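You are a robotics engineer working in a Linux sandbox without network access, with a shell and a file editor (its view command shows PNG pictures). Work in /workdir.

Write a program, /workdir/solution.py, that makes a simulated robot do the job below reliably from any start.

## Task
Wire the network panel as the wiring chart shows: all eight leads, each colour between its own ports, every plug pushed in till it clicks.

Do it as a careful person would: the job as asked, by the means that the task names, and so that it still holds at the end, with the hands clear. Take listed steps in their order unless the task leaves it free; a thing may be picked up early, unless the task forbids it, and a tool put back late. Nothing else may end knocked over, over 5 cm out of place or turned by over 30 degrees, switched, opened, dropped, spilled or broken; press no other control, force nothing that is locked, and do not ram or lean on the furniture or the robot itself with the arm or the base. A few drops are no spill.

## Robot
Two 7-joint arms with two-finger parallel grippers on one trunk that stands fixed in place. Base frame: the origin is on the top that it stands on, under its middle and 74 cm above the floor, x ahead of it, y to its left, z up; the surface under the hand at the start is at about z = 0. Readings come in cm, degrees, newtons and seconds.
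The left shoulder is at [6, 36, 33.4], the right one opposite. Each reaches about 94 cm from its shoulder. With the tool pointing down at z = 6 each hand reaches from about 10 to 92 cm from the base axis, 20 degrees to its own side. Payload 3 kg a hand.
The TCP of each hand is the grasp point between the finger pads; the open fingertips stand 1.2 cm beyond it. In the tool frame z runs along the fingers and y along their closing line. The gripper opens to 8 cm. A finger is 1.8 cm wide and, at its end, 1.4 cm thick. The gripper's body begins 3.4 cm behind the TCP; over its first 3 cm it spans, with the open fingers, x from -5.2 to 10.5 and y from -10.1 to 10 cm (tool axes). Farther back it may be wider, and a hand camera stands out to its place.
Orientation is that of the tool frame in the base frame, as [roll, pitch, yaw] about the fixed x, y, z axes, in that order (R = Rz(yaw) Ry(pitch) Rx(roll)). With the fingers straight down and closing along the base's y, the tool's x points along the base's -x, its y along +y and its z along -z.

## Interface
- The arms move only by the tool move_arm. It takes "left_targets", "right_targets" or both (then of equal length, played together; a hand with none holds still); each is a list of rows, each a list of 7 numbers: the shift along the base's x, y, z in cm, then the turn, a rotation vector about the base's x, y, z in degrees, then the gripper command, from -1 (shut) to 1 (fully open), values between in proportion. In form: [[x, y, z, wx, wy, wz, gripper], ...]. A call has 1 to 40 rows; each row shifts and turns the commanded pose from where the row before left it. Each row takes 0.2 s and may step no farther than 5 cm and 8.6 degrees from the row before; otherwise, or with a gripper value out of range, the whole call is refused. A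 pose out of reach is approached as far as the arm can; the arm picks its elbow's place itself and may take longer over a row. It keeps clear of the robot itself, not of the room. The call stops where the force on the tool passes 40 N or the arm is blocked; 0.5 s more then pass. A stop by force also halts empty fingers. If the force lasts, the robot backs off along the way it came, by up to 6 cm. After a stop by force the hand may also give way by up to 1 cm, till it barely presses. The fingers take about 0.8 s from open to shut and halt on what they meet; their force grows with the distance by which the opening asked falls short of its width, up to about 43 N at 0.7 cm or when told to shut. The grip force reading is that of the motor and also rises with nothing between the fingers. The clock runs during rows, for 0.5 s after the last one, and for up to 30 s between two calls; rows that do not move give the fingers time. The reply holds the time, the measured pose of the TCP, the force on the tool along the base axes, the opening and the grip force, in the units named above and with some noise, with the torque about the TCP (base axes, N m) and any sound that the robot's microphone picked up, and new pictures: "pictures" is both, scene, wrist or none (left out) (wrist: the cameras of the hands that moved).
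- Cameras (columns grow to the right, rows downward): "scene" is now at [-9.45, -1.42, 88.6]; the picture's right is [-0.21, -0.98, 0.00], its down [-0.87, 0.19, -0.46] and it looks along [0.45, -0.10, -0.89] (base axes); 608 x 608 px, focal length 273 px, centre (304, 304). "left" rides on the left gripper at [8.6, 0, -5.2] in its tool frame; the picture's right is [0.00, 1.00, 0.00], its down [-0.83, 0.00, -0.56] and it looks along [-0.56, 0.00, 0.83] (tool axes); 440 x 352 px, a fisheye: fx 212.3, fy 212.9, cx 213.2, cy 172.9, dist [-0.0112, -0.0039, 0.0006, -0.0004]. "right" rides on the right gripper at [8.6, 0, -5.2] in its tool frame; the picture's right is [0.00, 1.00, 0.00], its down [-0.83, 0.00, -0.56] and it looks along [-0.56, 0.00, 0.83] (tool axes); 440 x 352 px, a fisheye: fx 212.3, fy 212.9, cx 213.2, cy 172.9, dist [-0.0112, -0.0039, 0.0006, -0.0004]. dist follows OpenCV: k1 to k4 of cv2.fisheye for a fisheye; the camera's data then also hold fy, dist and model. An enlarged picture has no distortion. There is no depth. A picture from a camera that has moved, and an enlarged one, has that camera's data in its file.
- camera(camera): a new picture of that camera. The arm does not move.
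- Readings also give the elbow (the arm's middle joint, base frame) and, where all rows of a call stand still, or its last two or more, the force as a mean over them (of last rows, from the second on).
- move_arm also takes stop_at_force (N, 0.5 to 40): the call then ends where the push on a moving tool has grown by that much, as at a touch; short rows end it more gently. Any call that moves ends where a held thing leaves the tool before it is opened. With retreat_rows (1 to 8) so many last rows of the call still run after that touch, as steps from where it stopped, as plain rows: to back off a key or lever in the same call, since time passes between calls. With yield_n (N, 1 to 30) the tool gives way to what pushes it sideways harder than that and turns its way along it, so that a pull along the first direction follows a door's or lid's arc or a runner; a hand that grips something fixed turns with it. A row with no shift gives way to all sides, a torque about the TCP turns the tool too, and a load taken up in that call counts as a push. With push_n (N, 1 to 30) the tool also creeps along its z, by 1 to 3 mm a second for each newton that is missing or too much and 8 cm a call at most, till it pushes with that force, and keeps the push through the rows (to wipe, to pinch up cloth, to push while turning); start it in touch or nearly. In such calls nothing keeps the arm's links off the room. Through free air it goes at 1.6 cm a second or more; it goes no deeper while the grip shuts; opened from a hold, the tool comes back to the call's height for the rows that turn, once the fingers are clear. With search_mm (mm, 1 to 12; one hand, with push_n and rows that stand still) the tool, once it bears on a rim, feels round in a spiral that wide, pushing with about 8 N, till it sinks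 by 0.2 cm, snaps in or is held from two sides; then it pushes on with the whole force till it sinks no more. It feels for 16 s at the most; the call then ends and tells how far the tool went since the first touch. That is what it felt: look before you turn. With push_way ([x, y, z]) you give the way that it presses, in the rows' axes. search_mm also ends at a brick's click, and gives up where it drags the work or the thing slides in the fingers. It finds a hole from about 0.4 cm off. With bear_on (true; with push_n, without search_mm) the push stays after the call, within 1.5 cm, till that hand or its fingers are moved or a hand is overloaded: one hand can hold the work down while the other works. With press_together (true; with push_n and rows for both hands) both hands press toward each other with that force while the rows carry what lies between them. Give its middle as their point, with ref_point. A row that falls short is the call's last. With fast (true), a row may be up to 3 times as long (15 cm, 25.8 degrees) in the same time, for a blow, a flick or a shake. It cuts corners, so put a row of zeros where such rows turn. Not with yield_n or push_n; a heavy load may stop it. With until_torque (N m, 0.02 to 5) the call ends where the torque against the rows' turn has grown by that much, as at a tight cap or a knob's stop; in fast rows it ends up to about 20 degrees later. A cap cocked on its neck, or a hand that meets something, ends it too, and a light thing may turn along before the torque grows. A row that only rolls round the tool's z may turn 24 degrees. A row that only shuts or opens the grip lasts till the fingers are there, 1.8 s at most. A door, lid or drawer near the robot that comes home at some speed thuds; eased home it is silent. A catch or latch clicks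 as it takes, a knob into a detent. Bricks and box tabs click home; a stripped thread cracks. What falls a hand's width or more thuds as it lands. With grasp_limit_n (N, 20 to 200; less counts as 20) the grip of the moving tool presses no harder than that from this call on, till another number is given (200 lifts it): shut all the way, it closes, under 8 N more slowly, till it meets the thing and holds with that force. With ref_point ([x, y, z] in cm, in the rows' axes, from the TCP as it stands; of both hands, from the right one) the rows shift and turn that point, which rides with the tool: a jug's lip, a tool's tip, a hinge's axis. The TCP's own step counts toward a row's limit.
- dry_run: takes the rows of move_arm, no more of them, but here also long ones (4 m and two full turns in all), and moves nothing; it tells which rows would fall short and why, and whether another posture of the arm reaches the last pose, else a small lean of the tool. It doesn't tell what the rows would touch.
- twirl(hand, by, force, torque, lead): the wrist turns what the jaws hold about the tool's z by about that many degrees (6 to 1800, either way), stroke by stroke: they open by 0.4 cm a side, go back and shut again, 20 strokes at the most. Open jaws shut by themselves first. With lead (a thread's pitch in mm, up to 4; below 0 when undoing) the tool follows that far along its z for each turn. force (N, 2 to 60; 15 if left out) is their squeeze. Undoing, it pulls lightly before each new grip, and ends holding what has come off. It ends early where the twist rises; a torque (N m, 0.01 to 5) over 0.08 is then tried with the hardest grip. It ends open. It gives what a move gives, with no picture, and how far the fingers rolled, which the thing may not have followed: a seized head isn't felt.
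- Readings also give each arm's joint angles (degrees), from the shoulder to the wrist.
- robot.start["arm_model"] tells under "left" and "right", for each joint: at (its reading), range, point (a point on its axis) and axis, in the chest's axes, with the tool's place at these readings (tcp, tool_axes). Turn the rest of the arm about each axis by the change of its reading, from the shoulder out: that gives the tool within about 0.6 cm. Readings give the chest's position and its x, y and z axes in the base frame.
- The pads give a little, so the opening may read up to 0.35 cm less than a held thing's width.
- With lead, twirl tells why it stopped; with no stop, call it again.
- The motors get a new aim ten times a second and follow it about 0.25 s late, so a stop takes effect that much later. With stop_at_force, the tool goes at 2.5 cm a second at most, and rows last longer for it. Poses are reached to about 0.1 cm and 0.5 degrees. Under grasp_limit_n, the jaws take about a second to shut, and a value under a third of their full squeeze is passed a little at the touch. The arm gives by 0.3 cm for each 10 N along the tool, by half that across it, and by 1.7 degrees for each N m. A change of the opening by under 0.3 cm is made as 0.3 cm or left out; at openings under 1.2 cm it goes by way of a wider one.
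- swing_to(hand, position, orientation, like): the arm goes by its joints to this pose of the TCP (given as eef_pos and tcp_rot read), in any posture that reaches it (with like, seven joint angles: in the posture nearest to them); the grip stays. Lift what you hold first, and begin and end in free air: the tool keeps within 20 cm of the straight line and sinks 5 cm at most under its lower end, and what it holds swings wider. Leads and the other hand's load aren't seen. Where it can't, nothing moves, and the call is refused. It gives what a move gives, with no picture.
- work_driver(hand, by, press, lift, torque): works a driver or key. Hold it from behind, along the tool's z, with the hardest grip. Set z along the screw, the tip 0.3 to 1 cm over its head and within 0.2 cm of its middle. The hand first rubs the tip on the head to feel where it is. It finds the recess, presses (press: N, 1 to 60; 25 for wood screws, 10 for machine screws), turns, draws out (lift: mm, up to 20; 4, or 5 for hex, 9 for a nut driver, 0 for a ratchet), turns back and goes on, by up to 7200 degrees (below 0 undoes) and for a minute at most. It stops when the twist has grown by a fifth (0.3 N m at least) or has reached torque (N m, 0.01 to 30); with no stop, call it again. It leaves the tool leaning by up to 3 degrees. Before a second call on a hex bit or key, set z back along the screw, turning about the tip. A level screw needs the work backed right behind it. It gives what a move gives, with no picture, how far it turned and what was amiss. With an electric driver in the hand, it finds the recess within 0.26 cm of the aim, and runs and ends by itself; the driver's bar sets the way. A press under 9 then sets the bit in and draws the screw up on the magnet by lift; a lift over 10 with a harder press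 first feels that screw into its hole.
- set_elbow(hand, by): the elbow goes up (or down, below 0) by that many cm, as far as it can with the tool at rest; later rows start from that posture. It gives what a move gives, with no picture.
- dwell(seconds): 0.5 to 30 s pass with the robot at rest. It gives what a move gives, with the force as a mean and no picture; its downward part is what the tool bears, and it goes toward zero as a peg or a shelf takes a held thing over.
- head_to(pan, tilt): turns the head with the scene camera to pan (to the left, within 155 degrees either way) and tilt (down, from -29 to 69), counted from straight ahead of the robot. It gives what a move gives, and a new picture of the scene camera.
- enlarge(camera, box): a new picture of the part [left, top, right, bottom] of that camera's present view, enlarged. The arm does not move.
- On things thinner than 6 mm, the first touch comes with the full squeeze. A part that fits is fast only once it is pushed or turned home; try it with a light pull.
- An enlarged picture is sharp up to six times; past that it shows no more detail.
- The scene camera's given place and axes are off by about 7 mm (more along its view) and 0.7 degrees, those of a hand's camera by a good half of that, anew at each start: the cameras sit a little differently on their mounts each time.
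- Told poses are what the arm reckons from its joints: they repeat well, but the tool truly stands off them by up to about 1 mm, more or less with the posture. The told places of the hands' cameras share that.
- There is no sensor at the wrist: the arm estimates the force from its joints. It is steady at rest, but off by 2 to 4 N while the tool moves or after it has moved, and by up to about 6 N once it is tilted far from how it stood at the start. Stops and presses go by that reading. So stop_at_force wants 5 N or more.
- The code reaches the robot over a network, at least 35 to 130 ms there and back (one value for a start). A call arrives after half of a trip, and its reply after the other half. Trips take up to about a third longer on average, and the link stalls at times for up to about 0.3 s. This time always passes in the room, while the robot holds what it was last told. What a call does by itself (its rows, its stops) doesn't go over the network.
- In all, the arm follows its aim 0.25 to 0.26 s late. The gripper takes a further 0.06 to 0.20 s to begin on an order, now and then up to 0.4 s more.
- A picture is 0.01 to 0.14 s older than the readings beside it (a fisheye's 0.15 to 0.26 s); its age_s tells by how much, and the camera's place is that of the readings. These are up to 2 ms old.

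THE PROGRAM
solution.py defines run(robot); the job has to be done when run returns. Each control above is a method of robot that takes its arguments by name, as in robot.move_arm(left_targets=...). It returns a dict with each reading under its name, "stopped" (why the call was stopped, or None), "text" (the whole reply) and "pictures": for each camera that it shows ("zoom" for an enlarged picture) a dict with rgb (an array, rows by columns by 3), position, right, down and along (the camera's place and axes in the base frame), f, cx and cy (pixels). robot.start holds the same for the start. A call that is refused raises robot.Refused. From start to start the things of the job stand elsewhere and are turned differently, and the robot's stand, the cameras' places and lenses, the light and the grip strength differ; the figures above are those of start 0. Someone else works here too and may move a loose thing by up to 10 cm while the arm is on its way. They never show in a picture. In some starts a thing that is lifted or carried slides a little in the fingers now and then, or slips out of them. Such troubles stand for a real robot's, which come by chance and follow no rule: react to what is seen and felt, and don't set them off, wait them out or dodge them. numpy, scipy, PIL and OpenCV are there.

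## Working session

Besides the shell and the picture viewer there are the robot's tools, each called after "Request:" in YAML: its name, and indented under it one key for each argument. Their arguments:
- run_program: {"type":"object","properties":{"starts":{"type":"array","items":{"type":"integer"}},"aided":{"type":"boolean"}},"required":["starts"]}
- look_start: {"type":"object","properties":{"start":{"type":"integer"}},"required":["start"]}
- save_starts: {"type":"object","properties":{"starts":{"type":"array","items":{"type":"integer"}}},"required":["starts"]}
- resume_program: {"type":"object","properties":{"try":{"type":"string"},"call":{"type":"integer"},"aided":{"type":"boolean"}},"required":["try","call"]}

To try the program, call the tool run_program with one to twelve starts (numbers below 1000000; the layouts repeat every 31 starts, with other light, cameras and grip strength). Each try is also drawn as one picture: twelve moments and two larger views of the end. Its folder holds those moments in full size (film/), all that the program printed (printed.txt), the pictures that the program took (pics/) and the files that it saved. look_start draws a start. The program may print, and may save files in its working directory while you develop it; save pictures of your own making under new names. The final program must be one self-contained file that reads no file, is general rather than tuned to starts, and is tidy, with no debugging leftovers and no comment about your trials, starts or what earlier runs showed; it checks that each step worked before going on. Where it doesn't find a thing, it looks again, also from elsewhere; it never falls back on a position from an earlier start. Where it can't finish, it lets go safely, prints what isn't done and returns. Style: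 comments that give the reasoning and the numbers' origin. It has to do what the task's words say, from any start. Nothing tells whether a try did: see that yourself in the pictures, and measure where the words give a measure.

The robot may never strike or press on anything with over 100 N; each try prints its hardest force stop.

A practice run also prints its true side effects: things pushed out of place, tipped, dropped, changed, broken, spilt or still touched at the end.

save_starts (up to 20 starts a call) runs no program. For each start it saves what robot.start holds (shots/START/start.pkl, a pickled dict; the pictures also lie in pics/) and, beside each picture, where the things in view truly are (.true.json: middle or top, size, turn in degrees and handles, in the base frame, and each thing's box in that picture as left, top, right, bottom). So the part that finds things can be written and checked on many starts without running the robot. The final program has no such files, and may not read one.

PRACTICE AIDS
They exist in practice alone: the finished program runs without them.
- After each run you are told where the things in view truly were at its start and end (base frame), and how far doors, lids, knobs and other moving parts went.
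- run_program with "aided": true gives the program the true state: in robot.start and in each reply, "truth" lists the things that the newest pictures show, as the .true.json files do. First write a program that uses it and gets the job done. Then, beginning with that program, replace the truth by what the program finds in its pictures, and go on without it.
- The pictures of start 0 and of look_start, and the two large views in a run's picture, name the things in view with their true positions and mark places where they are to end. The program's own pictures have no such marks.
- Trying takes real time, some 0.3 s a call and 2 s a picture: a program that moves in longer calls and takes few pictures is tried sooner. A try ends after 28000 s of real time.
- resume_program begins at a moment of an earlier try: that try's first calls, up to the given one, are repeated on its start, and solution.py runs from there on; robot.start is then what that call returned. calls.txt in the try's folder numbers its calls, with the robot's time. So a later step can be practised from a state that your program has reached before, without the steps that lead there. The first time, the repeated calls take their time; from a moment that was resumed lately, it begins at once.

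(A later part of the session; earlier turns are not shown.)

```bash
cd /workdir && sed -n 1,400p src/e_job.py
```

```text
# ---------------------------------------------------------------- the hand's shape, and how it holds a plug

# Points on the hand behind its fingers, in the tool frame: the body's edges, the camera, the block opposite, the wrist.
HAND_POINTS = np.array(
    [(sign * x, y, z) for x, z in ((1.3, -3.4), (2, -4.5), (2.9, -10.5)) for sign in (1, -1) for y in range(-10, 11)]
    + [(x, y, z) for x, z in ((9.15, -4.85), (7.3, -6.1), (10.8, -6.8), (-5.2, -4.4)) for y in (-1.2, 0, 1.2)]
    + [about_z(a) @ [5, 0, z] for z in (-12, -19, -26) for a in range(0, 360, 45)])
# What a held plug's cord has to pass, as boxes (middle, half sizes): that block, the palm, the body.
HAND_BOXES = np.array([[(-3.6, 0, -6.3), (1.6, 1.6, 1.9)], [(0, 0, -4), (1.4, 10, 0.6)], [(0, 0, -8), (2.3, 10, 3.5)]])
# The hand as balls (middle, radius), to keep it off the other one: body, wrist, block and camera, fingers.
HAND_BALLS = np.array([(0, y, -7, 3.6) for y in np.arange(-7.5, 8, 2.5)] + [(0, 0, z, 4.6) for z in range(-12, -28, -3)]
                      + [(x, 0, -6.5, 2) for x in (-3.5, 5, 9)] + [(0, y, -1, 2) for y in (-3, 0, 3)])

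# A plug's frame in the tool frame. At 33 degrees to the fingers the cord misses the palm and the
# camera stays 1 cm above the panel; 2.05 cm behind the front face the fingertips stay 0.5 cm above it.
GRIP_ANGLE = 33
GRIP = Pose(np.zeros(3), turn([0, GRIP_ANGLE, 0])) @ Pose([-0.25, 0, 2.05], np.eye(3))


def backed(pose, distance):
    return pose.shifted(-distance * pose.R[:, 2])


def raised(pose, height):
    return pose.shifted(max(height - pose.p[2], 0) * UP)


def leaning(pose, lean):
    return Pose(pose.p, tool_frame(heading_of(camera_side(pose)), lean))


def halfway(hand, a, b):
    """A pose between two others that leads the wrist round the way its last joint allows."""
    middle = (a.p + b.p) / 2
    return Pose(middle, tool_frame(bearing(hand, middle) + SIDE[hand] * (wrist_turn(hand, a) + wrist_turn(hand, b)) / 2))


def elbow_room(hand, tool):
    """How far the wrist stands out from the shoulder, seen from above. Under 29 cm the elbow cannot fold enough."""
    return np.linalg.norm((backed(tool, 20.7).p - SHOULDER[hand])[:2])


def with_elbow_room(hand, tool):
    """The pose itself or, close to the shoulder, one with the wrist pitched away from there."""
    poses = [Pose(tool.p + [pitch / 12, 0, 0], turn([0, pitch, 0]) @ tool.R) for pitch in range(0, 41, 10)]
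    return next((pose for pose in poses if elbow_room(hand, pose) > 34), poses[-1])


def gap_between(tool, other):
    a, b = (pose.outward(HAND_BALLS[:, :3]) for pose in (tool, other))
    return (np.linalg.norm(a[:, None] - b, axis=2) - HAND_BALLS[:, 3] - HAND_BALLS[:, 3, None]).min()


def gripped_width(kind):
    return PLUGS[kind][0][1] - 0.08  # the pads give a little


def is_cord(width):
    return 0.15 < width < 0.65


def crowding(tool, cord):
    """How far the hand would push a cord aside to have 0.2 cm of room."""
    beyond = abs(tool.inward(cord)[:, None] - HAND_BOXES[:, 0]) - HAND_BOXES[:, 1]
    gaps = np.linalg.norm(np.maximum(beyond, 0), axis=2) + np.minimum(beyond.max(2), 0)
    return max(CORD / 2 + 0.2 - gaps.min(), 0)


class Hold:
    """What a hand holds: a plug of some kind, or with none just any part of the lead."""

    def __init__(self, kind, width, grip=None, level=GRIP_ANGLE - 90, fit_to_plug=False):
        self.kind, self.width, self.fit_to_plug = kind, width, fit_to_plug
        self.grip = grip  # the plug's frame in the tool frame; None for one that was picked off the table
        self.level = level  # the hand's lean at which the plug lies level


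def closing_lines(hand, kind, plug):
    """The lines along which the fingers can close on a hanging plug, each with the kind of hold that results."""
    lines = [unit(np.cross(plug.R[:, 2], about_z(SIDE[hand] * heading)[:, 0])) for heading in (90, 108, 126)]
    if kind == "power":
        return [(kind, line) for line in lines]
    axes = {"usb": plug.R[:, 1]} if kind == "usb" else {"lan": plug.R[:, 1], "lan across": plug.R[:, 0]}
    return [(held, axis if axis @ lines[1] > 0 else -axis) for held, axis in axes.items()]


def plan_grips(hand, kind, seen, cord, holder):
    """Ways to grip a hanging plug, best first: how awkward each is (up to about 1: not at all), the hand's path and its hold.

    The block behind the fingers would push the cord, and with it the plug, ahead of it. Rolled by some 16
    degrees and coming in to one side, it passes beside the cord; the pads then right the plug.
    A hold at another angle or across is no use for plugging in, but lets the lead hang anew."""
    z, plans = seen.R[:, 2], []
    pivot = Pose([0, 0, -1.75], np.eye(3))  # the pads' middle; the plug gives way to them by a millimetre or two
    for (held, y), flatter in itertools.product(closing_lines(hand, kind, seen), (0, 15, 30)):
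        plug, outward = Pose(seen.p, np.column_stack([np.cross(y, z), y, z])), unit(np.cross(UP, y))
        hold = Hold(held, gripped_width(held), Pose(np.zeros(3), turn([0, flatter, 0])) @ GRIP,
                    GRIP_ANGLE + flatter - 90, fit_to_plug=held == kind and not flatter)
        rolled = []
        for roll in range(-20, 21, 4) if hold.fit_to_plug else (-16, 0, 16):
            tool = plug @ pivot.nudged([-0.1, 0, 0.15, roll, 0, 0]) @ pivot.inverse() @ hold.grip.inverse()
            # Turned, leaning or rolled much farther than this, the arm meets the other one, the chart or the table.
            excess = [abs(wrap(SIDE[hand] * heading_of(outward) - 108)) - 32,
                      abs(np.degrees(np.arcsin(-tool.R[:, 2] @ outward)) - 42) - 22,
                      abs(np.degrees(np.arcsin(tool.R[2, 1]))) - 25, 8 * (4 - gap_between(tool, holder))]
            cost = (np.maximum(excess, 0) ** 2).sum() / 12 ** 2 + (roll / 23) ** 4 + 2 * crowding(tool, cord) ** 2
            cost += 0.25 * abs(outward[0]) + 4 * (not hold.fit_to_plug) + flatter / 30
            for entry in (-2.2, 0, 2.2):
                aside = tool.shifted(entry * y)
                ahead = max(crowding(aside.shifted(short * outward), cord) for short in (0, 1.5, 3))
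                rolled.append((cost + 2 * ahead + 0.02 * abs(entry), [aside.shifted(6 * outward), aside, tool], hold))
        plans.append(min(rolled, key=lambda plan: plan[0]))
    return sorted(plans, key=lambda plan: plan[0])


# ---------------------------------------------------------------- the job

# The chart, in the order of work. At a front port the hand's camera comes down on
# the rear port behind it, so each front port is filled before the one behind.
CHART = [("white", "THERMOSTAT USB", "ROUTER USB"), ("green", "ROUTER LAN 2", "LOCK HUB LAN"),
         ("yellow", "MODEM LAN", "ROUTER WAN"), ("blue", "ROUTER LAN 1", "DOORBELL LAN"),
         ("black", "SUPPLY B", "ROUTER POWER"), ("black", "SUPPLY C", "LOCK HUB POWER"),
         ("black", "SUPPLY A", "MODEM POWER"), ("black", "SUPPLY D", "DOORBELL POWER")]

PARK = {h: Pose([46, 52 * SIDE[h], 32], tool_frame(90 * SIDE[h])) for h in HANDS}  # out of the scene camera's way
TRAVEL = CHART_HEIGHT + 3.5  # above this height the fingers clear the chart
OVER_CORDS = 10  # a tip that high over the panel clears the arches of the leads that are plugged in
CARRY = 42  # and so does a lead that hangs from this height
# The height at which a plug hangs for each hand to take it. The stage lies
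# close before the left shoulder: that arm has room well below it or well above it.
HANG = {"left": 6, "right": 16}
# From where each hand looks at that plug: its swing round the stage and its lean.
STATIONS = {"left": ((10, 20), (-40, 20), (-30, 42)), "right": ((-40, 22), (40, 22), (25, 42))}
MOST_TROUBLES, MOST_ROUNDS = 10, 3  # for each lead
MOST_SECONDS = 5000  # six times what the job takes


class Trouble(Exception):
    """A step did not work; what to do next follows from what the hands still hold."""


class Wiring:
    """Wires one lead after the other.

    A plug lying on the table can only be gripped from above, which is of no use for plugging
    it in. So one hand lifts the lead, the other takes the plug that then hangs down, and the
    first lets go and takes its own plug as that hangs in turn. Each then plugs in its end."""

    def __init__(self, robot):
        self.rig = Rig(robot)
        self.random = np.random.default_rng(0)  # so that no try merely repeats one that failed
        self.panel = {}  # the panel's frame as each hand measures it
        self.holds, self.seated, self.pops = {}, set(), 0
        self.shunned = []  # where plugs lie from which their lead hung badly
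        self.reach_on = dict.fromkeys(HANDS, 0.0)  # how much farther than seen each hand has to go for a hanging plug

    def go(self, paths, step=4.5, gently=False):
        if not self.rig.move(paths, step, gently):
            raise Trouble(self.rig.reply["stopped"] or "a hand fell short of its aim")

    def park(self, hands):
        """Backs empty hands off whatever they were at and takes them out of the way."""
        rig, paths = self.rig, {}
        for hand in hands:
            if not rig.is_at(hand, PARK[hand]):
                clear = backed(rig.pose(hand), 9 if rig.pose(hand).p[2] < TRAVEL else 0)
                if min(gap_between(pose, rig.pose(OTHER[hand])) for pose in (clear, raised(clear, TRAVEL))) < 0.5:
                    clear = rig.pose(hand).shifted([0, 14 * SIDE[hand], 1.5])  # out from under the other hand
                above = raised(clear, TRAVEL).shifted([0, 7 * SIDE[hand] * (OTHER[hand] in self.holds), 0])
                paths[hand] = [clear, above, halfway(hand, above, PARK[hand]), PARK[hand]]
        if paths and not rig.move(paths):
            for hand in paths:  # a swing has to begin in free air
                rig.move({hand: [raised(rig.pose(hand), TRAVEL)]})
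        for hand in hands:
            if rig.is_contorted(hand) or not rig.is_at(hand, PARK[hand]):
                rig.swing(hand, PARK[hand])

    # ------------------------------------------------------------ getting to know the place

    def survey(self):
        """Finds panel and chart, and calibrates the three cameras on the panel's ports."""
        rig = self.rig
        self.park(HANDS)
        for _ in range(3):
            rough = find_panel(rig.look("scene", [35, 0, 0], 55))
            if rough is None:
                continue
            close = self.look_at_panel(rough)
            _, seen, agreeing = adjust([close], rough)
            if agreeing >= 8 and all(self.calibrate(hand, seen) for hand in HANDS):
                break
        else:
            raise Trouble("the panel was not found")
        panel = self.panel["left"]
        rig.gains["scene"] = rig.gains["scene"] * colour_gains([close], seen)
        error = close.told.inverse() @ panel @ seen.inverse() @ close.camera
        rig.camera_error["scene"] = np.append(error.p, turn_between(np.eye(3), error.R))
        self.table, self.bare = panel.p[2] - TOP, (self.look_at_panel(panel), panel)
        self.panel_offsets = {hand: panel.inverse() @ self.panel[hand] for hand in HANDS}
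        self.chart = self.look_for_chart()
        if self.chart is None:
            raise Trouble("the chart was not found")

    def calibrate(self, hand, rough):
        rig, s, views = self.rig, SIDE[hand], []
        # Headings and leans far apart tell the camera's error from the panel's place.
        for heading, lean, u, v, distance in [(150, -15, 8, 0, 25), (90, -5, 6, 8, 22), (0, 15, 6, 9, 21),
                                              (0, -22, 6, 0, 26), (0, 15, 6, -9, 21)]:
            point = rough.outward([u, s * v, 0])
            rig.move({hand: [rig.aimed_at(hand, point, distance, rough.R @ tool_frame(s * heading, lean))]})
            views.append(rig.look(hand, point, 13))
        self.park([hand])
        error, panel, agreeing = adjust(views, rough)
        if agreeing < 25:  # the five views show about 55
            return False
        rig.camera_error[hand], self.panel[hand] = error, panel
        rig.gains[hand] = rig.gains[hand] * colour_gains(views, panel)
        return True

    def look_at_panel(self, panel):
        return self.rig.look("scene", panel.outward([5, 0, 0]), 25)

    def look_for_chart(self):
        return find_chart(self.rig.look("scene", self.panel["left"].outward([22, 0, -TOP]), 38), self.panel["left"])

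    def follow_panel(self):
        """Keeps track of the panel, which lies loose; returns the view that shows it, or None."""
        view = self.look_at_panel(self.panel["left"])
        now = refind_panel(view, self.panel["left"], *self.bare)
        rough = None if now else find_panel(self.rig.look("scene", [35, 0, 0], 55))
        if rough:
            rough.p[2] = self.table + TOP
            view = self.look_at_panel(rough)
            now = refind_panel(view, rough, *self.bare)
        if now:
            self.panel = {hand: now @ self.panel_offsets[hand] for hand in HANDS}
            return view
        return None

    def inspect(self):
        """Checks that no plug has been pulled out again, which the microphone hears as a pop."""
        self.park(HANDS)
        view, popped = self.follow_panel(), self.rig.heard("pop") > self.pops
        self.chart, self.pops = self.look_for_chart() or self.chart, self.rig.heard("pop")
        for name in sorted(self.seated) if view else ():
            if emptiness(view, self.panel["left"], *self.bare, name) > (0.55 if popped else 0.85):
                print(f"the plug has come out of {name}")
                self.seated.remove(name)

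    def ground(self, points, margin):
        """The height of the table, panel, plugged-in plugs, chart or wall under these points, or within `margin` of them."""
        u, v, _ = np.moveaxis(self.panel["left"].inward(points), -1, 0)
        height = np.where((abs(u - 4.5) < 10 + margin) & (abs(v) < 19 + margin), TOP, 0)
        for name in self.seated:
            near = np.hypot(u - PORTS[name][0], v - PORTS[name][1]) < 0.75 + margin
            height = np.where(near, TOP + BODY_LENGTH + BOOT_LENGTH, height)
        behind, across, _ = np.moveaxis(self.chart.inward(points), -1, 0)
        sheet = np.minimum((behind + margin) * np.tan(np.radians(CHART_SLOPE)), CHART_HEIGHT)
        height = np.maximum(height, np.where(abs(across) < CHART_HALF_WIDTH + margin, sheet, 0))
        # The table reaches 70 cm ahead and 21 cm beyond the chart's foot at least; then a wall may rise.
        return np.where(points[..., 0] + margin > max(70, self.chart.p[0] + 21), 100, height)

    def is_clear(self, tool, margin):
        points = tool.outward(HAND_POINTS)
        return (points[:, 2] > self.ground(points, margin) + 0.3).all()

    # ------------------------------------------------------------ picking a lead off the table

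    def spots(self, view, kind, middle, half, per_cm):
        """Plugs of the lead's colour (with no kind: stretches of its cord) on the free table around a point."""
        frame = Pose([*middle[:2], self.table + (0.6 if kind else 0.25)], np.eye(3))
        grid = level_grid(frame, (-half - 3, half + 3), (-half - 3, half + 3), per_cm)
        # A place counts where neither it nor the line of sight to it meets the panel or the chart.
        toward = (view.camera.p - grid) / (view.camera.p[2] - grid[..., 2:])
        free = np.all([self.ground(grid + height * toward, 0.5) <= height for height in (0, 2.5, 6, 12, 24)], axis=0)
        inner = (abs(grid - frame.p).max(2) < half) & (abs(grid[..., 1] - self.bare[1].p[1]) < 58)  # the table is 130 wide
        return lying_spots(view, self.colour, kind, grid, free & inner & view.holds(view.project(grid), 25))

    def from_above(self, spot, kind, lean, skew):
        """The hand's pose that grips at a spot. Beside a plug the fingertips stay over any cord that lies there."""
        a = np.radians(abs(lean))
        gap = 0.45 if kind and not lean else 0.2
        height = self.table + gap + 1.2 * np.cos(a) + 0.9 * np.sin(a)
        return Pose([*spot.p[:2], height], tool_frame(heading_of(spot.R[:, 0]) + skew, lean))

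    def approach(self, hand, tool):
        above = raised(leaning(tool, 0), TRAVEL)
        return [halfway(hand, self.rig.aim[hand], above), above, raised(tool, 10)]

    def way_to(self, spot, kind, skews):
        """A hand that can grip at this spot, with its lean and its skew to the lead; or None.

        Upright, a hand reaches neither near its shoulder nor near the chart. Skewed, it keeps
        off the headings that its last joint can't take, and the pads then turn the plug."""
        if any(np.linalg.norm(spot.p[:2] - place) < 1.5 for place in self.failed):
            return None
        hands = sorted(HANDS, key=lambda h: -SIDE[h] * (spot.p[1] - self.panel[h].p[1]))
        for hand, skew, lean in itertools.product(hands, skews, (0, -25, 25)):
            tool = self.from_above(spot, kind, lean, skew)
            if (-15 < wrist_turn(hand, tool) < 285 and elbow_room(hand, tool) > 32 and self.is_clear(tool, 1.0)
                    and self.rig.reaches({hand: self.approach(hand, tool) + [tool]})):
                return hand, lean, skew
        return None

    def grip_lying(self, spot, kind, hand, lean, skew):
        """Looks again from close by, where a lead that was moved meanwhile is missed, and grips."""
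        rig = self.rig
        self.failed.append(spot.p[:2])  # until it has worked
        rig.opening[hand] = (gripped_width(kind) + 1.2 if kind else 1.8) + 0.04 * abs(skew)
        self.go({hand: self.approach(hand, self.from_above(spot, kind, lean, skew))})
        view, period = rig.look(hand, spot.p, 7), 360 if kind else 180

        def turned(other):
            return wrap(heading_of(other.R[:, 0]) - heading_of(spot.R[:, 0]), period)
        found = [(score - 0.05 * np.linalg.norm(other.p - spot.p), other)
                 for score, _, other in self.spots(view, kind, spot.p, 3.5, 10) if score > 0.5 and abs(turned(other)) < 50]
        if not found:
            raise Trouble("it does not lie where it seemed to")
        closer = max(found, key=lambda f: f[0])[1]
        tool = self.from_above(Pose(closer.p, about_z(turned(closer)) @ spot.R), kind, lean, skew)
        if not self.is_clear(tool, 0.5):
            raise Trouble("there is no room to grip it")
        self.go({hand: [raised(tool, 9), raised(tool, 4.2)]})
        rig.move({hand: [tool]}, step=0.25, stop_at_force=10)  # slowly, since a stop takes effect 0.25 s late
        if rig.pose(hand).p[2] > tool.p[2] + 1.3:  # any less, and the lead may lie as high, on another
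            raise Trouble("the fingers came down on something")
        width = rig.grip(hand, 0)
        held = kind and min((k for k in PLUGS if k.startswith(kind)), key=lambda k: abs(gripped_width(k) - width))
        if kind and abs(gripped_width(held) - width) > 0.2:
            held = None  # a plug that is wedged askew can still be laid down anew
        if not is_cord(width) and not 0.9 < width < 2.1:  # anything between is two cords
            raise Trouble(f"the fingers closed to {width} cm")
        self.holds[hand] = Hold(held, width, level=lean)
        self.failed.clear()

    def pick(self):
        """Grips a plug of the lead or, where none can be gripped, its cord."""
        rig, kind, panel = self.rig, KIND[self.colour], self.panel["left"]
        self.park(HANDS)
        middles = [np.array([40, panel.p[1] + 35 * side, 0]) for side in (1, -1)]
        views = [(rig.look("scene", middle, 29), middle) for middle in middles]
        plugs = [found for view, middle in views for found in self.spots(view, kind, middle, 30, 6)]
        least = max([0.5] + [0.7 * score for score, _, _ in plugs])

        def plug_merit(found):
            # By preference a plug with room beside it; the far one, from which the lead peels
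            # off toward the robot; and one on the left, which clears the ground under the stage.
            score, crowded, spot = found
            shunned = any(np.linalg.norm(spot.p - place) < 10 for place in self.shunned)
            return score - 0.6 * crowded + 0.008 * spot.p[0] + 0.003 * spot.p[1] - 0.5 * shunned
        plugs = [spot for score, _, spot in sorted(plugs, key=plug_merit, reverse=True) if score >= least]
        for skews, spot in itertools.product([(0,), (15, -15, 30, -30)], plugs):
            way = self.way_to(spot, kind, skews)
            if way:
                return self.grip_lying(spot, kind, *way)

        def cord_merit(found):  # a clear stretch close to a plug is surest to belong to the loose lead
            score, crowded, spot = found
            return score - crowded - 0.03 * min([15] + [abs(np.linalg.norm(spot.p - plug.p) - 7) for plug in plugs])
        cords = [found for view, middle in views for found in self.spots(view, None, middle, 30, 6)]
        for _, _, spot in sorted(cords, key=cord_merit, reverse=True)[:12]:
            for either_way in (spot, spot.nudged([0, 0, 0, 0, 0, 180])):
                way = self.way_to(either_way, None, (0,))
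                if way:
                    return self.grip_lying(either_way, None, *way)
        self.failed.clear()
        raise Trouble("no part of the lead lies where it can be gripped")

    def lift(self, hand):
        """Lifts the lead till it hangs free."""
        rig, hold = self.rig, self.holds[hand]
        now = rig.pose(hand)
        top = raised(leaning(now, 12 if hold.grip or now.p[2] > 8 else 0), CARRY)
        paths = [[raised(now, 8), raised(now, 20), top]]
        if hold.grip is None and now.p[2] < 8:
            # With the plug's tip turned up, a lead that lies across this one slides off it.
            # Drawn back as it rises, it peels off the table instead of dragging over the others.
            tipped = leaning(now, max(hold.level - 35, -35))
            paths = [[raised(now, 5), raised(pose, 13).shifted(2 * back), raised(pose, 30).shifted(6 * back), top.shifted(8 * back)]
                     for back in (-camera_side(now) * (hold.kind is not None), 0) for pose in (tipped, now)] + paths
        path = next((path for path in paths if rig.reaches({hand: path})), paths[-1])
        if not rig.move({hand: path}, gently=True) and rig.reply["stopped"]:
            raise Trouble(rig.reply["stopped"])
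        if rig.is_contorted(hand) or not rig.is_at(hand, path[-1]):
            upright = Pose(top.p, tool_frame(90 * SIDE[hand], 12))
            rig.swing(hand, upright if 34 < elbow_room(hand, upright) < 68 else raised(PARK[hand], CARRY))

    def lay_out(self, hand):
        """Lays the held lead down beside the panel, drawn out to its length: a slack cord would stay standing in an arch."""
        rig, s, level = self.rig, SIDE[hand], max(self.holds[hand].level, -40)
        start = np.array([40, self.panel[hand].p[1] + 27 * s, self.table])
        for heading in s * np.linspace(self.random.uniform(42, 58), 75, 4):  # outward as far as the chart demands
            path = [Pose(start + about_z(heading) @ [on, 0, height], tool_frame(heading, share * level))
                    for on, height, share in ((0, 36, 0), (0, 31, 0), (14, 21, 0.5), (23, 8, 1), (27, 3.2, 1))]
            if all(self.is_clear(pose, 2) for pose in path):
                break
        self.lift(hand)
        self.go({hand: [halfway(hand, rig.aim[hand], raised(path[0], CARRY))] + path[:2]}, gently=True)
```

```bash
cd /workdir && sed -n 400,800p src/e_job.py
```

```text
        self.go({hand: [halfway(hand, rig.aim[hand], raised(path[0], CARRY))] + path[:2]}, gently=True)
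        self.go({hand: path[2:]}, step=2.5)
        del self.holds[hand]
        rig.grip(hand, 3)

    # ------------------------------------------------------------ changing hands

    def set_stage(self, jitter):
        """Leads change hands left of the panel, where one that falls lands on the table; the right arm reaches y = 31."""
        corner = self.chart.outward([0, CHART_HALF_WIDTH, 0])
        self.stage = np.array([min(45, corner[0] + 1), min(self.panel["left"].p[1] + 35, 31), self.table])
        self.stage += jitter * self.random.uniform([-3, -2, 0], [0.5, 1, 2.5])

    def staged(self, hand, outward, height, lean, swing=0):
        """A pose at the stage, that far out on the hand's own side, with its camera facing outward."""
        heading = 90 * SIDE[hand] + swing
        return Pose(self.stage + about_z(heading) @ [outward, 0, height], tool_frame(heading, lean))

    def dangling(self, hand, swing=0):
        """The pose from which the lead's free plug hangs over the stage, with the whole lead swung round by that much.

        The cord arches out of the held plug and hangs 5 to 7 cm beside it."""
        hold = self.holds[hand]
        outward, drop, lean = (5.2, 20.8, 49 + hold.level) if hold.grip else (6.5, 24, max(15 + hold.level, 0))
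        return self.staged(hand, outward, HANG[OTHER[hand]] + drop, lean, swing)

    def swinging(self, hand, before, after):
        return [self.dangling(hand, swing) for swing in np.linspace(before, after, 2 + abs(after - before) // 30)]

    def shake(self, holder):
        """Makes the hanging plug follow a swing of the lead: at rest, it stays as it was till it is tugged."""
        pose = self.rig.aim[holder]
        self.go({holder: [pose.shifted(2 * UP), pose]})

    def dangle(self, holder, swing):
        """Lets the lead hang over the stage, and brings the other hand near."""
        rig, hand = self.rig, OTHER[holder]
        paths = {holder: self.swinging(holder, 0, swing)}
        rig.opening[hand] = 8
        if np.linalg.norm((rig.pose(hand).p - self.stage)[:2]) > 16:
            ready = self.staged(hand, 17, 30, 15)
            paths[hand] = [halfway(hand, rig.aim[hand], ready), ready]
            if not rig.is_at(holder, paths[holder][0], 15, 80) or rig.is_contorted(holder):
                self.lift(holder)
                high = leaning(paths[holder][0], 12).shifted((17 - HANG[hand]) * UP)
                paths[holder][:0] = [halfway(holder, rig.aim[holder], high), high]
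        self.go(paths, gently=True)
        if swing:
            self.shake(holder)

    def station(self, hand, swing, lean):
        """A pose from which to look at the hanging plug, clear of the other hand. Closer than 24 cm the hand meets the cord."""
        R, point = tool_frame(90 * SIDE[hand] + swing, lean), self.stage + (HANG[hand] + 5) * UP
        poses = [self.rig.aimed_at(hand, point, distance, R) for distance in range(24, 36)]
        return next((pose for pose in poses if gap_between(pose, self.rig.aim[OTHER[hand]]) > 3.5), poses[-1])

    def see_hanging(self, hand):
        """The frame of the plug that hangs over the stage, and the course of its cord."""
        rig, kind = self.rig, KIND[self.colour]
        middle, doubtful = self.stage + (HANG[hand] + 3) * UP, []
        for again in range(3):
            rig.call("dwell", seconds=2)  # the views agree only once the plug has stopped swinging
            sights = []
            for swing, lean in STATIONS[hand]:
                rig.move({hand: [self.station(hand, swing + again * self.random.uniform(-3, 3), lean)]})
                sights.append(Sight(rig.look(hand, middle + 2 * UP, 10), self.colour, kind))
            for located in locate_plugs(sights, middle):
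                fits = [fit_plug(sights, located.nudged([0, 0, 0, 0, 0, twist]))
                        for twist in ((0,) if kind == "power" else range(0, 180, 30))]
                plug, body, _, moved = max(fits, key=lambda fit: fit[1] + fit[2])
                # A plug at rest fits to 0.55 or more, anything else to 0.35 at most. Against
                # a poor background a plug fits less well, but then in the same place twice.
                if body > 0.5 and moved < 0.1 or body > 0.4 and any(np.linalg.norm(plug.p - p) < 0.25 for p in doubtful):
                    return plug, trace_cord(sights, plug)
                if body > 0.4:
                    doubtful.append(plug.p)
                    break
        raise Trouble("no plug was seen hanging still")

    def best_swing(self, hand, plug, cord, swing):
        """The swing of the lead at which its plug is best to be gripped; a change has to be worth another look."""
        def cost(other):
            turned = Pose(self.stage, about_z(other - swing)) @ Pose(-self.stage, np.eye(3))
            holder = self.dangling(OTHER[hand], other)
            awkward = plan_grips(hand, self.seats[hand][0], turned @ plug, turned.outward(cord), holder)[0][0]
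            return awkward + 0.6 * (other != swing) + abs(other - swing) / 120 + abs(other) / 180
        if cost(swing) < 1.2:
            return swing
        for other in sorted(range(-60, 61, 15), key=cost):
            if other == swing or self.rig.reaches({OTHER[hand]: self.swinging(OTHER[hand], swing, other)}):
                return other

    def take_hanging(self, hand):
        """Lets the other hand dangle the lead over the stage, and grips the plug that hangs down."""
        rig, holder, kind = self.rig, OTHER[hand], self.seats[hand][0]
        # The two plugs of a lead at rest face the same way: to be gripped by other sides, one has to be swung round.
        swing = 60 * SIDE[holder] * ((self.holds[holder].kind == "lan across") != (kind == "lan across"))
        self.dangle(holder, swing)
        plug, cord = self.see_hanging(hand)
        better = self.best_swing(hand, plug, cord, swing)
        if better != swing:
            self.go({holder: self.swinging(holder, swing, better)}, step=2, gently=True)
            self.shake(holder)
            plug, cord = self.see_hanging(hand)
        rise, path, hold = self.choose_grip(hand, plug, cord)
        if rise > 0.3:
            self.go({holder: [rig.aim[holder].shifted(rise * UP)] * 8}, step=1, gently=True)
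        self.go({hand: path[:1]})
        self.go({hand: path[1:] + path[-1:]}, step=1.7)
        hold.width = rig.grip(hand, 0)
        if abs(hold.width - gripped_width(hold.kind)) > 0.12:
            rig.grip(hand, 8)
            self.go({hand: path[1::-1]}, step=3)
            raise Trouble(f"the fingers closed to {hold.width} cm")
        self.holds[hand] = hold
        self.go(self.pairing(hand, path[-1], rig.aim[holder]))
        if not hold.fit_to_plug:
            raise Trouble("the plug could only be gripped askew")
        try:
            self.check_grip(hand, 0.68)
        finally:
            short_by = hold.grip.inward([0, 0, 0])[0] - GRIP.inward([0, 0, 0])[0]
            self.reach_on[hand] = np.clip(self.reach_on[hand] + 0.35 * short_by, -0.15, 0.45)

    def pairing(self, hand, taking, holding):
        """The paths that bring both hands side by side, from where one has just taken the hanging plug."""
        holder = OTHER[hand]
        low = self.staged(hand, 6, min(taking.p[2] + 6, 24), 30)
        return {hand: [taking.shifted(2 * UP), low, self.staged(hand, 7, 26, 20)],
                holder: [holding.shifted([0, SIDE[holder], -2])] * 2 + [self.staged(holder, 7, 26, 20)]}

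    def choose_grip(self, hand, plug, cord):
        """The best grip that the arms can make: how far the lead has to be raised for it, the hand's path and its hold."""
        holder = self.rig.aim[OTHER[hand]]
        for awkward, path, hold in plan_grips(hand, self.seats[hand][0], plug, cord, holder):
            on = (path[-1] @ hold.grip).R[:, 0] * -self.reach_on[hand]
            least = max(HANG[hand] - 3 - path[-1].outward(HAND_POINTS)[:, 2].min(), 0)  # the hand reaches far below a tilted plug
            for rise in least + np.arange(5) if awkward < 14 else ():
                poses, up = [pose.shifted(on + rise * UP) for pose in path], holder.shifted(rise * UP)
                if all(self.is_clear(pose, 0.5) for pose in poses):
                    after = self.pairing(hand, poses[-1], up)
                    if self.rig.reaches({hand: poses + after[hand], OTHER[hand]: [up] * len(poses) + after[OTHER[hand]]}):
                        return rise, poses, hold
                    break
        raise Trouble("the plug hangs so that it cannot be gripped")

    def check_grip(self, hand, least, slack=0.0):
        """Measures how the plug sits in the fingers, where it may have slid; returns how well it was seen."""
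        hold, tool = self.holds[hand], self.rig.pose(hand)
        view = self.rig.look(hand, (tool @ GRIP).outward([0, 0, -1.1]), 3.4)
        plug, quality = fit_held(Sight(view, self.colour, hold.kind), tool @ GRIP)  # about 0.8; under 0.65 where the plug has swivelled
        hold.grip = tool.inverse() @ plug
        off_axis, _, behind = hold.grip.inward([0, 0, 0])
        # The fingertips, 1.5 cm below the TCP, must stay over the panel till the plug is home.
        # Held by its very end or edge, a plug swivels in the fingers under the push.
        beyond = [1.6 + behind, -2.85 - behind, -0.4 - off_axis, off_axis - (0.75 if hold.kind == "power" else 0.95)]
        if quality < least or max(beyond) > slack:
            hold.fit_to_plug = False
            raise Trouble("the plug sits badly in the fingers")
        return quality

    def hand_over(self, hand):
        """Leaves the lead to the other hand, letting go where the plug has hardly any way to fall."""
        rig, holder = self.rig, OTHER[hand]
        rig.move({hand: [raised(rig.pose(hand), 24), self.staged(hand, 7, 26, 20), self.staged(hand, 4, HANG[hand] + 4, 40)],
                  holder: [raised(rig.pose(holder), 24), self.staged(holder, 7, 26, 20), self.dangling(holder)]})
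        del self.holds[hand]  # also where an arm got stuck: only an empty one can be swung out of that
        rig.grip(hand, 8)
        self.go({hand: [self.staged(hand, 13, HANG[hand] + 8, 35)]})

    # ------------------------------------------------------------ plugging in

    def choose_seat(self, hand, port):
        """How the hand is to hold its plug, and its heading at the port. Close to the chart it turns outward."""
        kind, s = PORTS[port][2], SIDE[hand]
        ways = {"usb": [(kind, 0)], "lan": [(kind, 0), ("lan across", 90 * s)], "power": [(kind, 0), (kind, 55 * s)]}
        ways, frame = ways[kind][:2 if PORTS[port][0] else 1], port_frame(self.panel[hand], port)
        return next((way for way in ways if self.is_clear(frame @ Pose(np.zeros(3), tool_frame(way[1])) @ GRIP.inverse(), 1.0)), ways[-1])

    def seat(self, hand):
        """The frame of the hand's plug when it is home."""
        return port_frame(self.panel[hand], self.ports[hand]) @ Pose(np.zeros(3), tool_frame(self.seats[hand][1]))

    def over_port(self, hand, height, tilt=0):
        """The hand's pose that has its plug's tip that high over the port, tilted about the tip."""
        hold = self.holds[hand]
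        tip = Pose([0, 0, PLUGS[hold.kind][1][2]], np.eye(3))
        return self.seat(hand).nudged([0, 0, -height, 0, tilt, 0]) @ tip.inverse() @ hold.grip.inverse()

    def depth(self, hand):
        return self.over_port(hand, 0).p[2] - self.rig.pose(hand).p[2]

    def waiting(self, hand):
        """Where a hand waits with its end of the lead, 15 cm from the other's port. The cord's 26 cm let it stay over the arches."""
        panel = self.panel[hand]
        point = self.seat(OTHER[hand]).p + panel.R @ [0, 15 * SIDE[hand], OVER_CORDS + 3]
        return with_elbow_room(hand, Pose(point, panel.R @ tool_frame(90 * SIDE[hand], 20)))

    def carrying(self, hand):
        """The paths that take one hand over its port, with the other beside it."""
        hover, wait = self.over_port(hand, 4), self.waiting(OTHER[hand])
        high = with_elbow_room(hand, Pose(hover.p + 13 * UP, tool_frame(90 * SIDE[hand], 20)))
        return {hand: [high, self.over_port(hand, OVER_CORDS + 1), hover],
                OTHER[hand]: [wait.shifted(7 * UP), wait.shifted(2 * UP), wait]}

    def first_to_plug(self):
        """Front ports come first, and of two in a row the outer: there the arm has least room to wait.

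        Where the hands have swapped ports, the inner one comes first, so that the arms never cross."""
        u, v = ({hand: PORTS[self.ports[hand]][k] for hand in HANDS} for k in (0, 1))
        order = sorted(HANDS, key=lambda h: (u[h], -abs(v[h])) if v["left"] > v["right"] else abs(v[h]))
        return next((hand for hand in order if self.rig.reaches(self.carrying(hand))), order[0])

    def aim_at_port(self, hand):
        """Corrects the panel's frame by where the hand's camera sees the port: a pull on a lead can shift the panel."""
        panel, port = self.panel[hand], self.seat(hand).p
        view = self.rig.look(hand, port, 3.5)
        pixel = find_port(view, panel, self.ports[hand], 1.0)
        if pixel is not None:
            ray = view.ray(pixel)
            self.panel[hand] = panel.shifted(view.camera.p + ray * (port[2] - view.camera.p[2]) / ray[2] - port)
        elif self.follow_panel() and np.linalg.norm(self.seat(hand).p - port) > 0.5:
            raise Trouble("the panel has moved")

    def plug_in(self, hand):
        rig, length = self.rig, PLUGS[self.holds[hand].kind][1][2]
        quality, depths = 0, {}
        # A plug jams when it leans by over 2 degrees, and its lean in the fingers is what the camera sees least
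        # well. The closer the tilt that is tried comes to the right one, the deeper the plug gets.
        for _ in range(6):
            deepest = max(depths, key=depths.get, default=0)
            tilt = min((t for t in range(-9, 10, 3) if t not in depths), key=lambda t: (abs(t - deepest), abs(t)))
            quality = self.check_grip(hand, max(quality - 0.12, 0.66), slack=0.15)  # two looks differ by that much
            self.aim_at_port(hand)
            self.go({hand: [self.over_port(hand, 1.2, tilt), self.over_port(hand, 0.25, tilt)]}, step=1.5)
            snaps = rig.heard("snap")
            rig.press(hand, -UP, 20, 8, yield_n=3)  # yielding, the tip follows the port's chamfer
            if rig.heard("snap") == snaps and self.depth(hand) < 0.4:
                rig.press(hand, -UP, 20, 4, search_mm=4)
            if rig.heard("snap") == snaps and self.depth(hand) > 0.2:
                rig.press(hand, -UP, 28, 8, yield_n=3)
            depths[tilt] = self.depth(hand)
            if rig.heard("snap") > snaps and depths[tilt] > length - 0.5:
                self.seated.add(self.ports[hand])
                return self.let_go(hand)
            self.go({hand: [rig.pose(hand).shifted(2 * UP), self.over_port(hand, 4)]}, step=1.2)
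        self.holds[hand].fit_to_plug = False
        raise Trouble(f"the plug did not click into {self.ports[hand]}")

    def let_go(self, hand):
        self.rig.grip(hand, self.holds.pop(hand).width + 0.7)  # the next plug may stand 3.4 cm away
        self.park([hand])

    def unplug(self, hand):
        """Takes the plugged-in end out again, so that the lead can hang and its other end be gripped anew."""
        rig, other, kind = self.rig, OTHER[hand], self.seats[hand][0]
        tool = self.seat(hand) @ GRIP.inverse()
        self.park([h for h in HANDS if h not in self.holds])
        rig.opening[hand] = gripped_width(kind) + 0.9
        above = raised(backed(tool, 9), TRAVEL)
        path = [PARK[hand], halfway(hand, PARK[hand], above), above, backed(tool, 9), backed(tool, 3)]
        escort = {other: [raised(rig.pose(other), TOP + OVER_CORDS + 3), self.waiting(other)]} if other in self.holds else {}
        self.go({hand: path, **escort})
        self.go({hand: [tool]}, step=1)
        width = rig.grip(hand, 0)
        self.seated.discard(self.ports[hand])
        if abs(width - gripped_width(kind)) > 0.2:
            raise Trouble(f"there is no plug in {self.ports[hand]}")
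        self.holds[hand], self.pops = Hold(kind, width, GRIP, fit_to_plug=True), self.pops + 1
        self.go({hand: [tool.shifted(3 * UP)]}, step=0.7)

    # ------------------------------------------------------------ one lead, and all

    def next_step(self):
        to_plug = [hand for hand in HANDS if self.ports[hand] not in self.seated]
        unfit = [hand for hand, hold in self.holds.items() if not hold.fit_to_plug]
        if len(to_plug) == 1:
            hand = to_plug[0]
            if hand in self.holds and hand not in unfit:
                high = self.over_port(hand, OVER_CORDS)
                self.go({hand: [raised(self.rig.pose(hand), high.p[2]), high, self.over_port(hand, 4)]}, step=3)
                self.plug_in(hand)
            else:
                self.unplug(OTHER[hand])
        elif len(self.holds) == 2 and unfit:
            self.hand_over(min(unfit, key=lambda h: self.holds[h].kind is not None))
        elif len(self.holds) == 2:
            for hand in HANDS:
                self.rig.raise_elbow(hand)
            hand = self.first_to_plug()
            self.go(self.carrying(hand))
            self.plug_in(hand)
        elif self.holds:
            (holder, hold), = self.holds.items()
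            if hold.kind:
                self.take_hanging(OTHER[holder])
            else:
                self.lay_out(holder)
        else:
            self.pick()

    def recover(self, trouble):
        """After trouble: notes what has slipped out of the fingers, and clears away the hands that hold nothing."""
        rig = self.rig
        print(f"{self.colour} lead: {trouble}")
        rig.call("dwell", seconds=0.8)  # for the fingers to shut
        for hand, hold in list(self.holds.items()):
            if is_cord(rig.width(hand)):
                self.holds[hand] = Hold(None, rig.width(hand), level=0)
            elif abs(rig.width(hand) - hold.width) > 0.35:
                del self.holds[hand]
        empty = [hand for hand in HANDS if hand not in self.holds]
        for hand in empty:
            if rig.opening[hand] == 0:
                rig.grip(hand, rig.width(hand) + 1.3)
        self.park(empty)
        self.follow_panel()
        self.set_stage(jitter=1)

    def put_down(self):
        """Empties the hands without letting the lead fall."""
        if self.seated.intersection(self.ports.values()):
            for hand in list(self.holds):
                self.let_go(hand)
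        if len(self.holds) == 2:
            self.hand_over(min(HANDS, key=lambda h: self.holds[h].fit_to_plug))
        for hand in list(self.holds):
            self.park([OTHER[hand]])
            self.lay_out(hand)
            self.shunned.append(self.rig.pose(hand).p)

    def give_up(self):
        """Empties the hands in any case: if the lead cannot be laid out, it is lowered where it is."""
        try:
            self.put_down()
        except Trouble as trouble:
            self.recover(trouble)
        if self.holds:
            poses = {hand: self.rig.pose(hand) for hand in self.holds}
            drop = min(pose.p[2] - 5 - self.ground(pose.p, 10) for pose in poses.values())
            self.rig.move({hand: [pose.shifted(-max(drop, 0) * UP)] for hand, pose in poses.items()}, stop_at_force=10)
        for hand in list(self.holds):
            self.let_go(hand)

    def has_time(self):
        return self.rig.reply["clock"] < MOST_SECONDS

    def wire(self, colour, *ports):
        """Plugs in both ends of a lead, or gives up; the hands end empty."""
        self.colour, self.failed = colour, []
        # Each hand takes the port on its side, unless that lies too close to its shoulder.
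        for order in (-1, 1):
            self.ports = dict(zip(HANDS, sorted(ports, key=lambda name: order * PORTS[name][1])))
            self.seats = {hand: self.choose_seat(hand, self.ports[hand]) for hand in HANDS}
            if all(elbow_room(hand, self.seat(hand) @ GRIP.inverse()) > 30.5 for hand in HANDS if not self.seats[hand][1]):
                break
        self.set_stage(jitter=0)
        troubles = when_picked = 0
        while not self.seated.issuperset(ports) and troubles < MOST_TROUBLES and self.has_time():
            if not self.holds:
                when_picked = troubles
            try:
                if troubles - when_picked >= 4:  # better begun afresh
                    self.put_down()
                else:
                    self.next_step()
            except Trouble as trouble:
                troubles += 1
                self.recover(trouble)
        self.give_up()

    def wire_all(self):
        rounds = dict.fromkeys(CHART, 0)
        while self.has_time():
            to_do = [lead for lead in CHART if not self.seated.issuperset(lead[1:]) and rounds[lead] < MOST_ROUNDS]
            if not to_do:
                break
            rounds[to_do[0]] += 1
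            self.wire(*to_do[0])
            self.inspect()


def run(robot):
    job = Wiring(robot)
    try:
        job.survey()
        job.wire_all()
    except Trouble as trouble:
        print(trouble)
    missing = [name for name in PORTS if name not in job.seated]
    print("not plugged in: " + ", ".join(missing) if missing else "all eight leads are plugged in")
```

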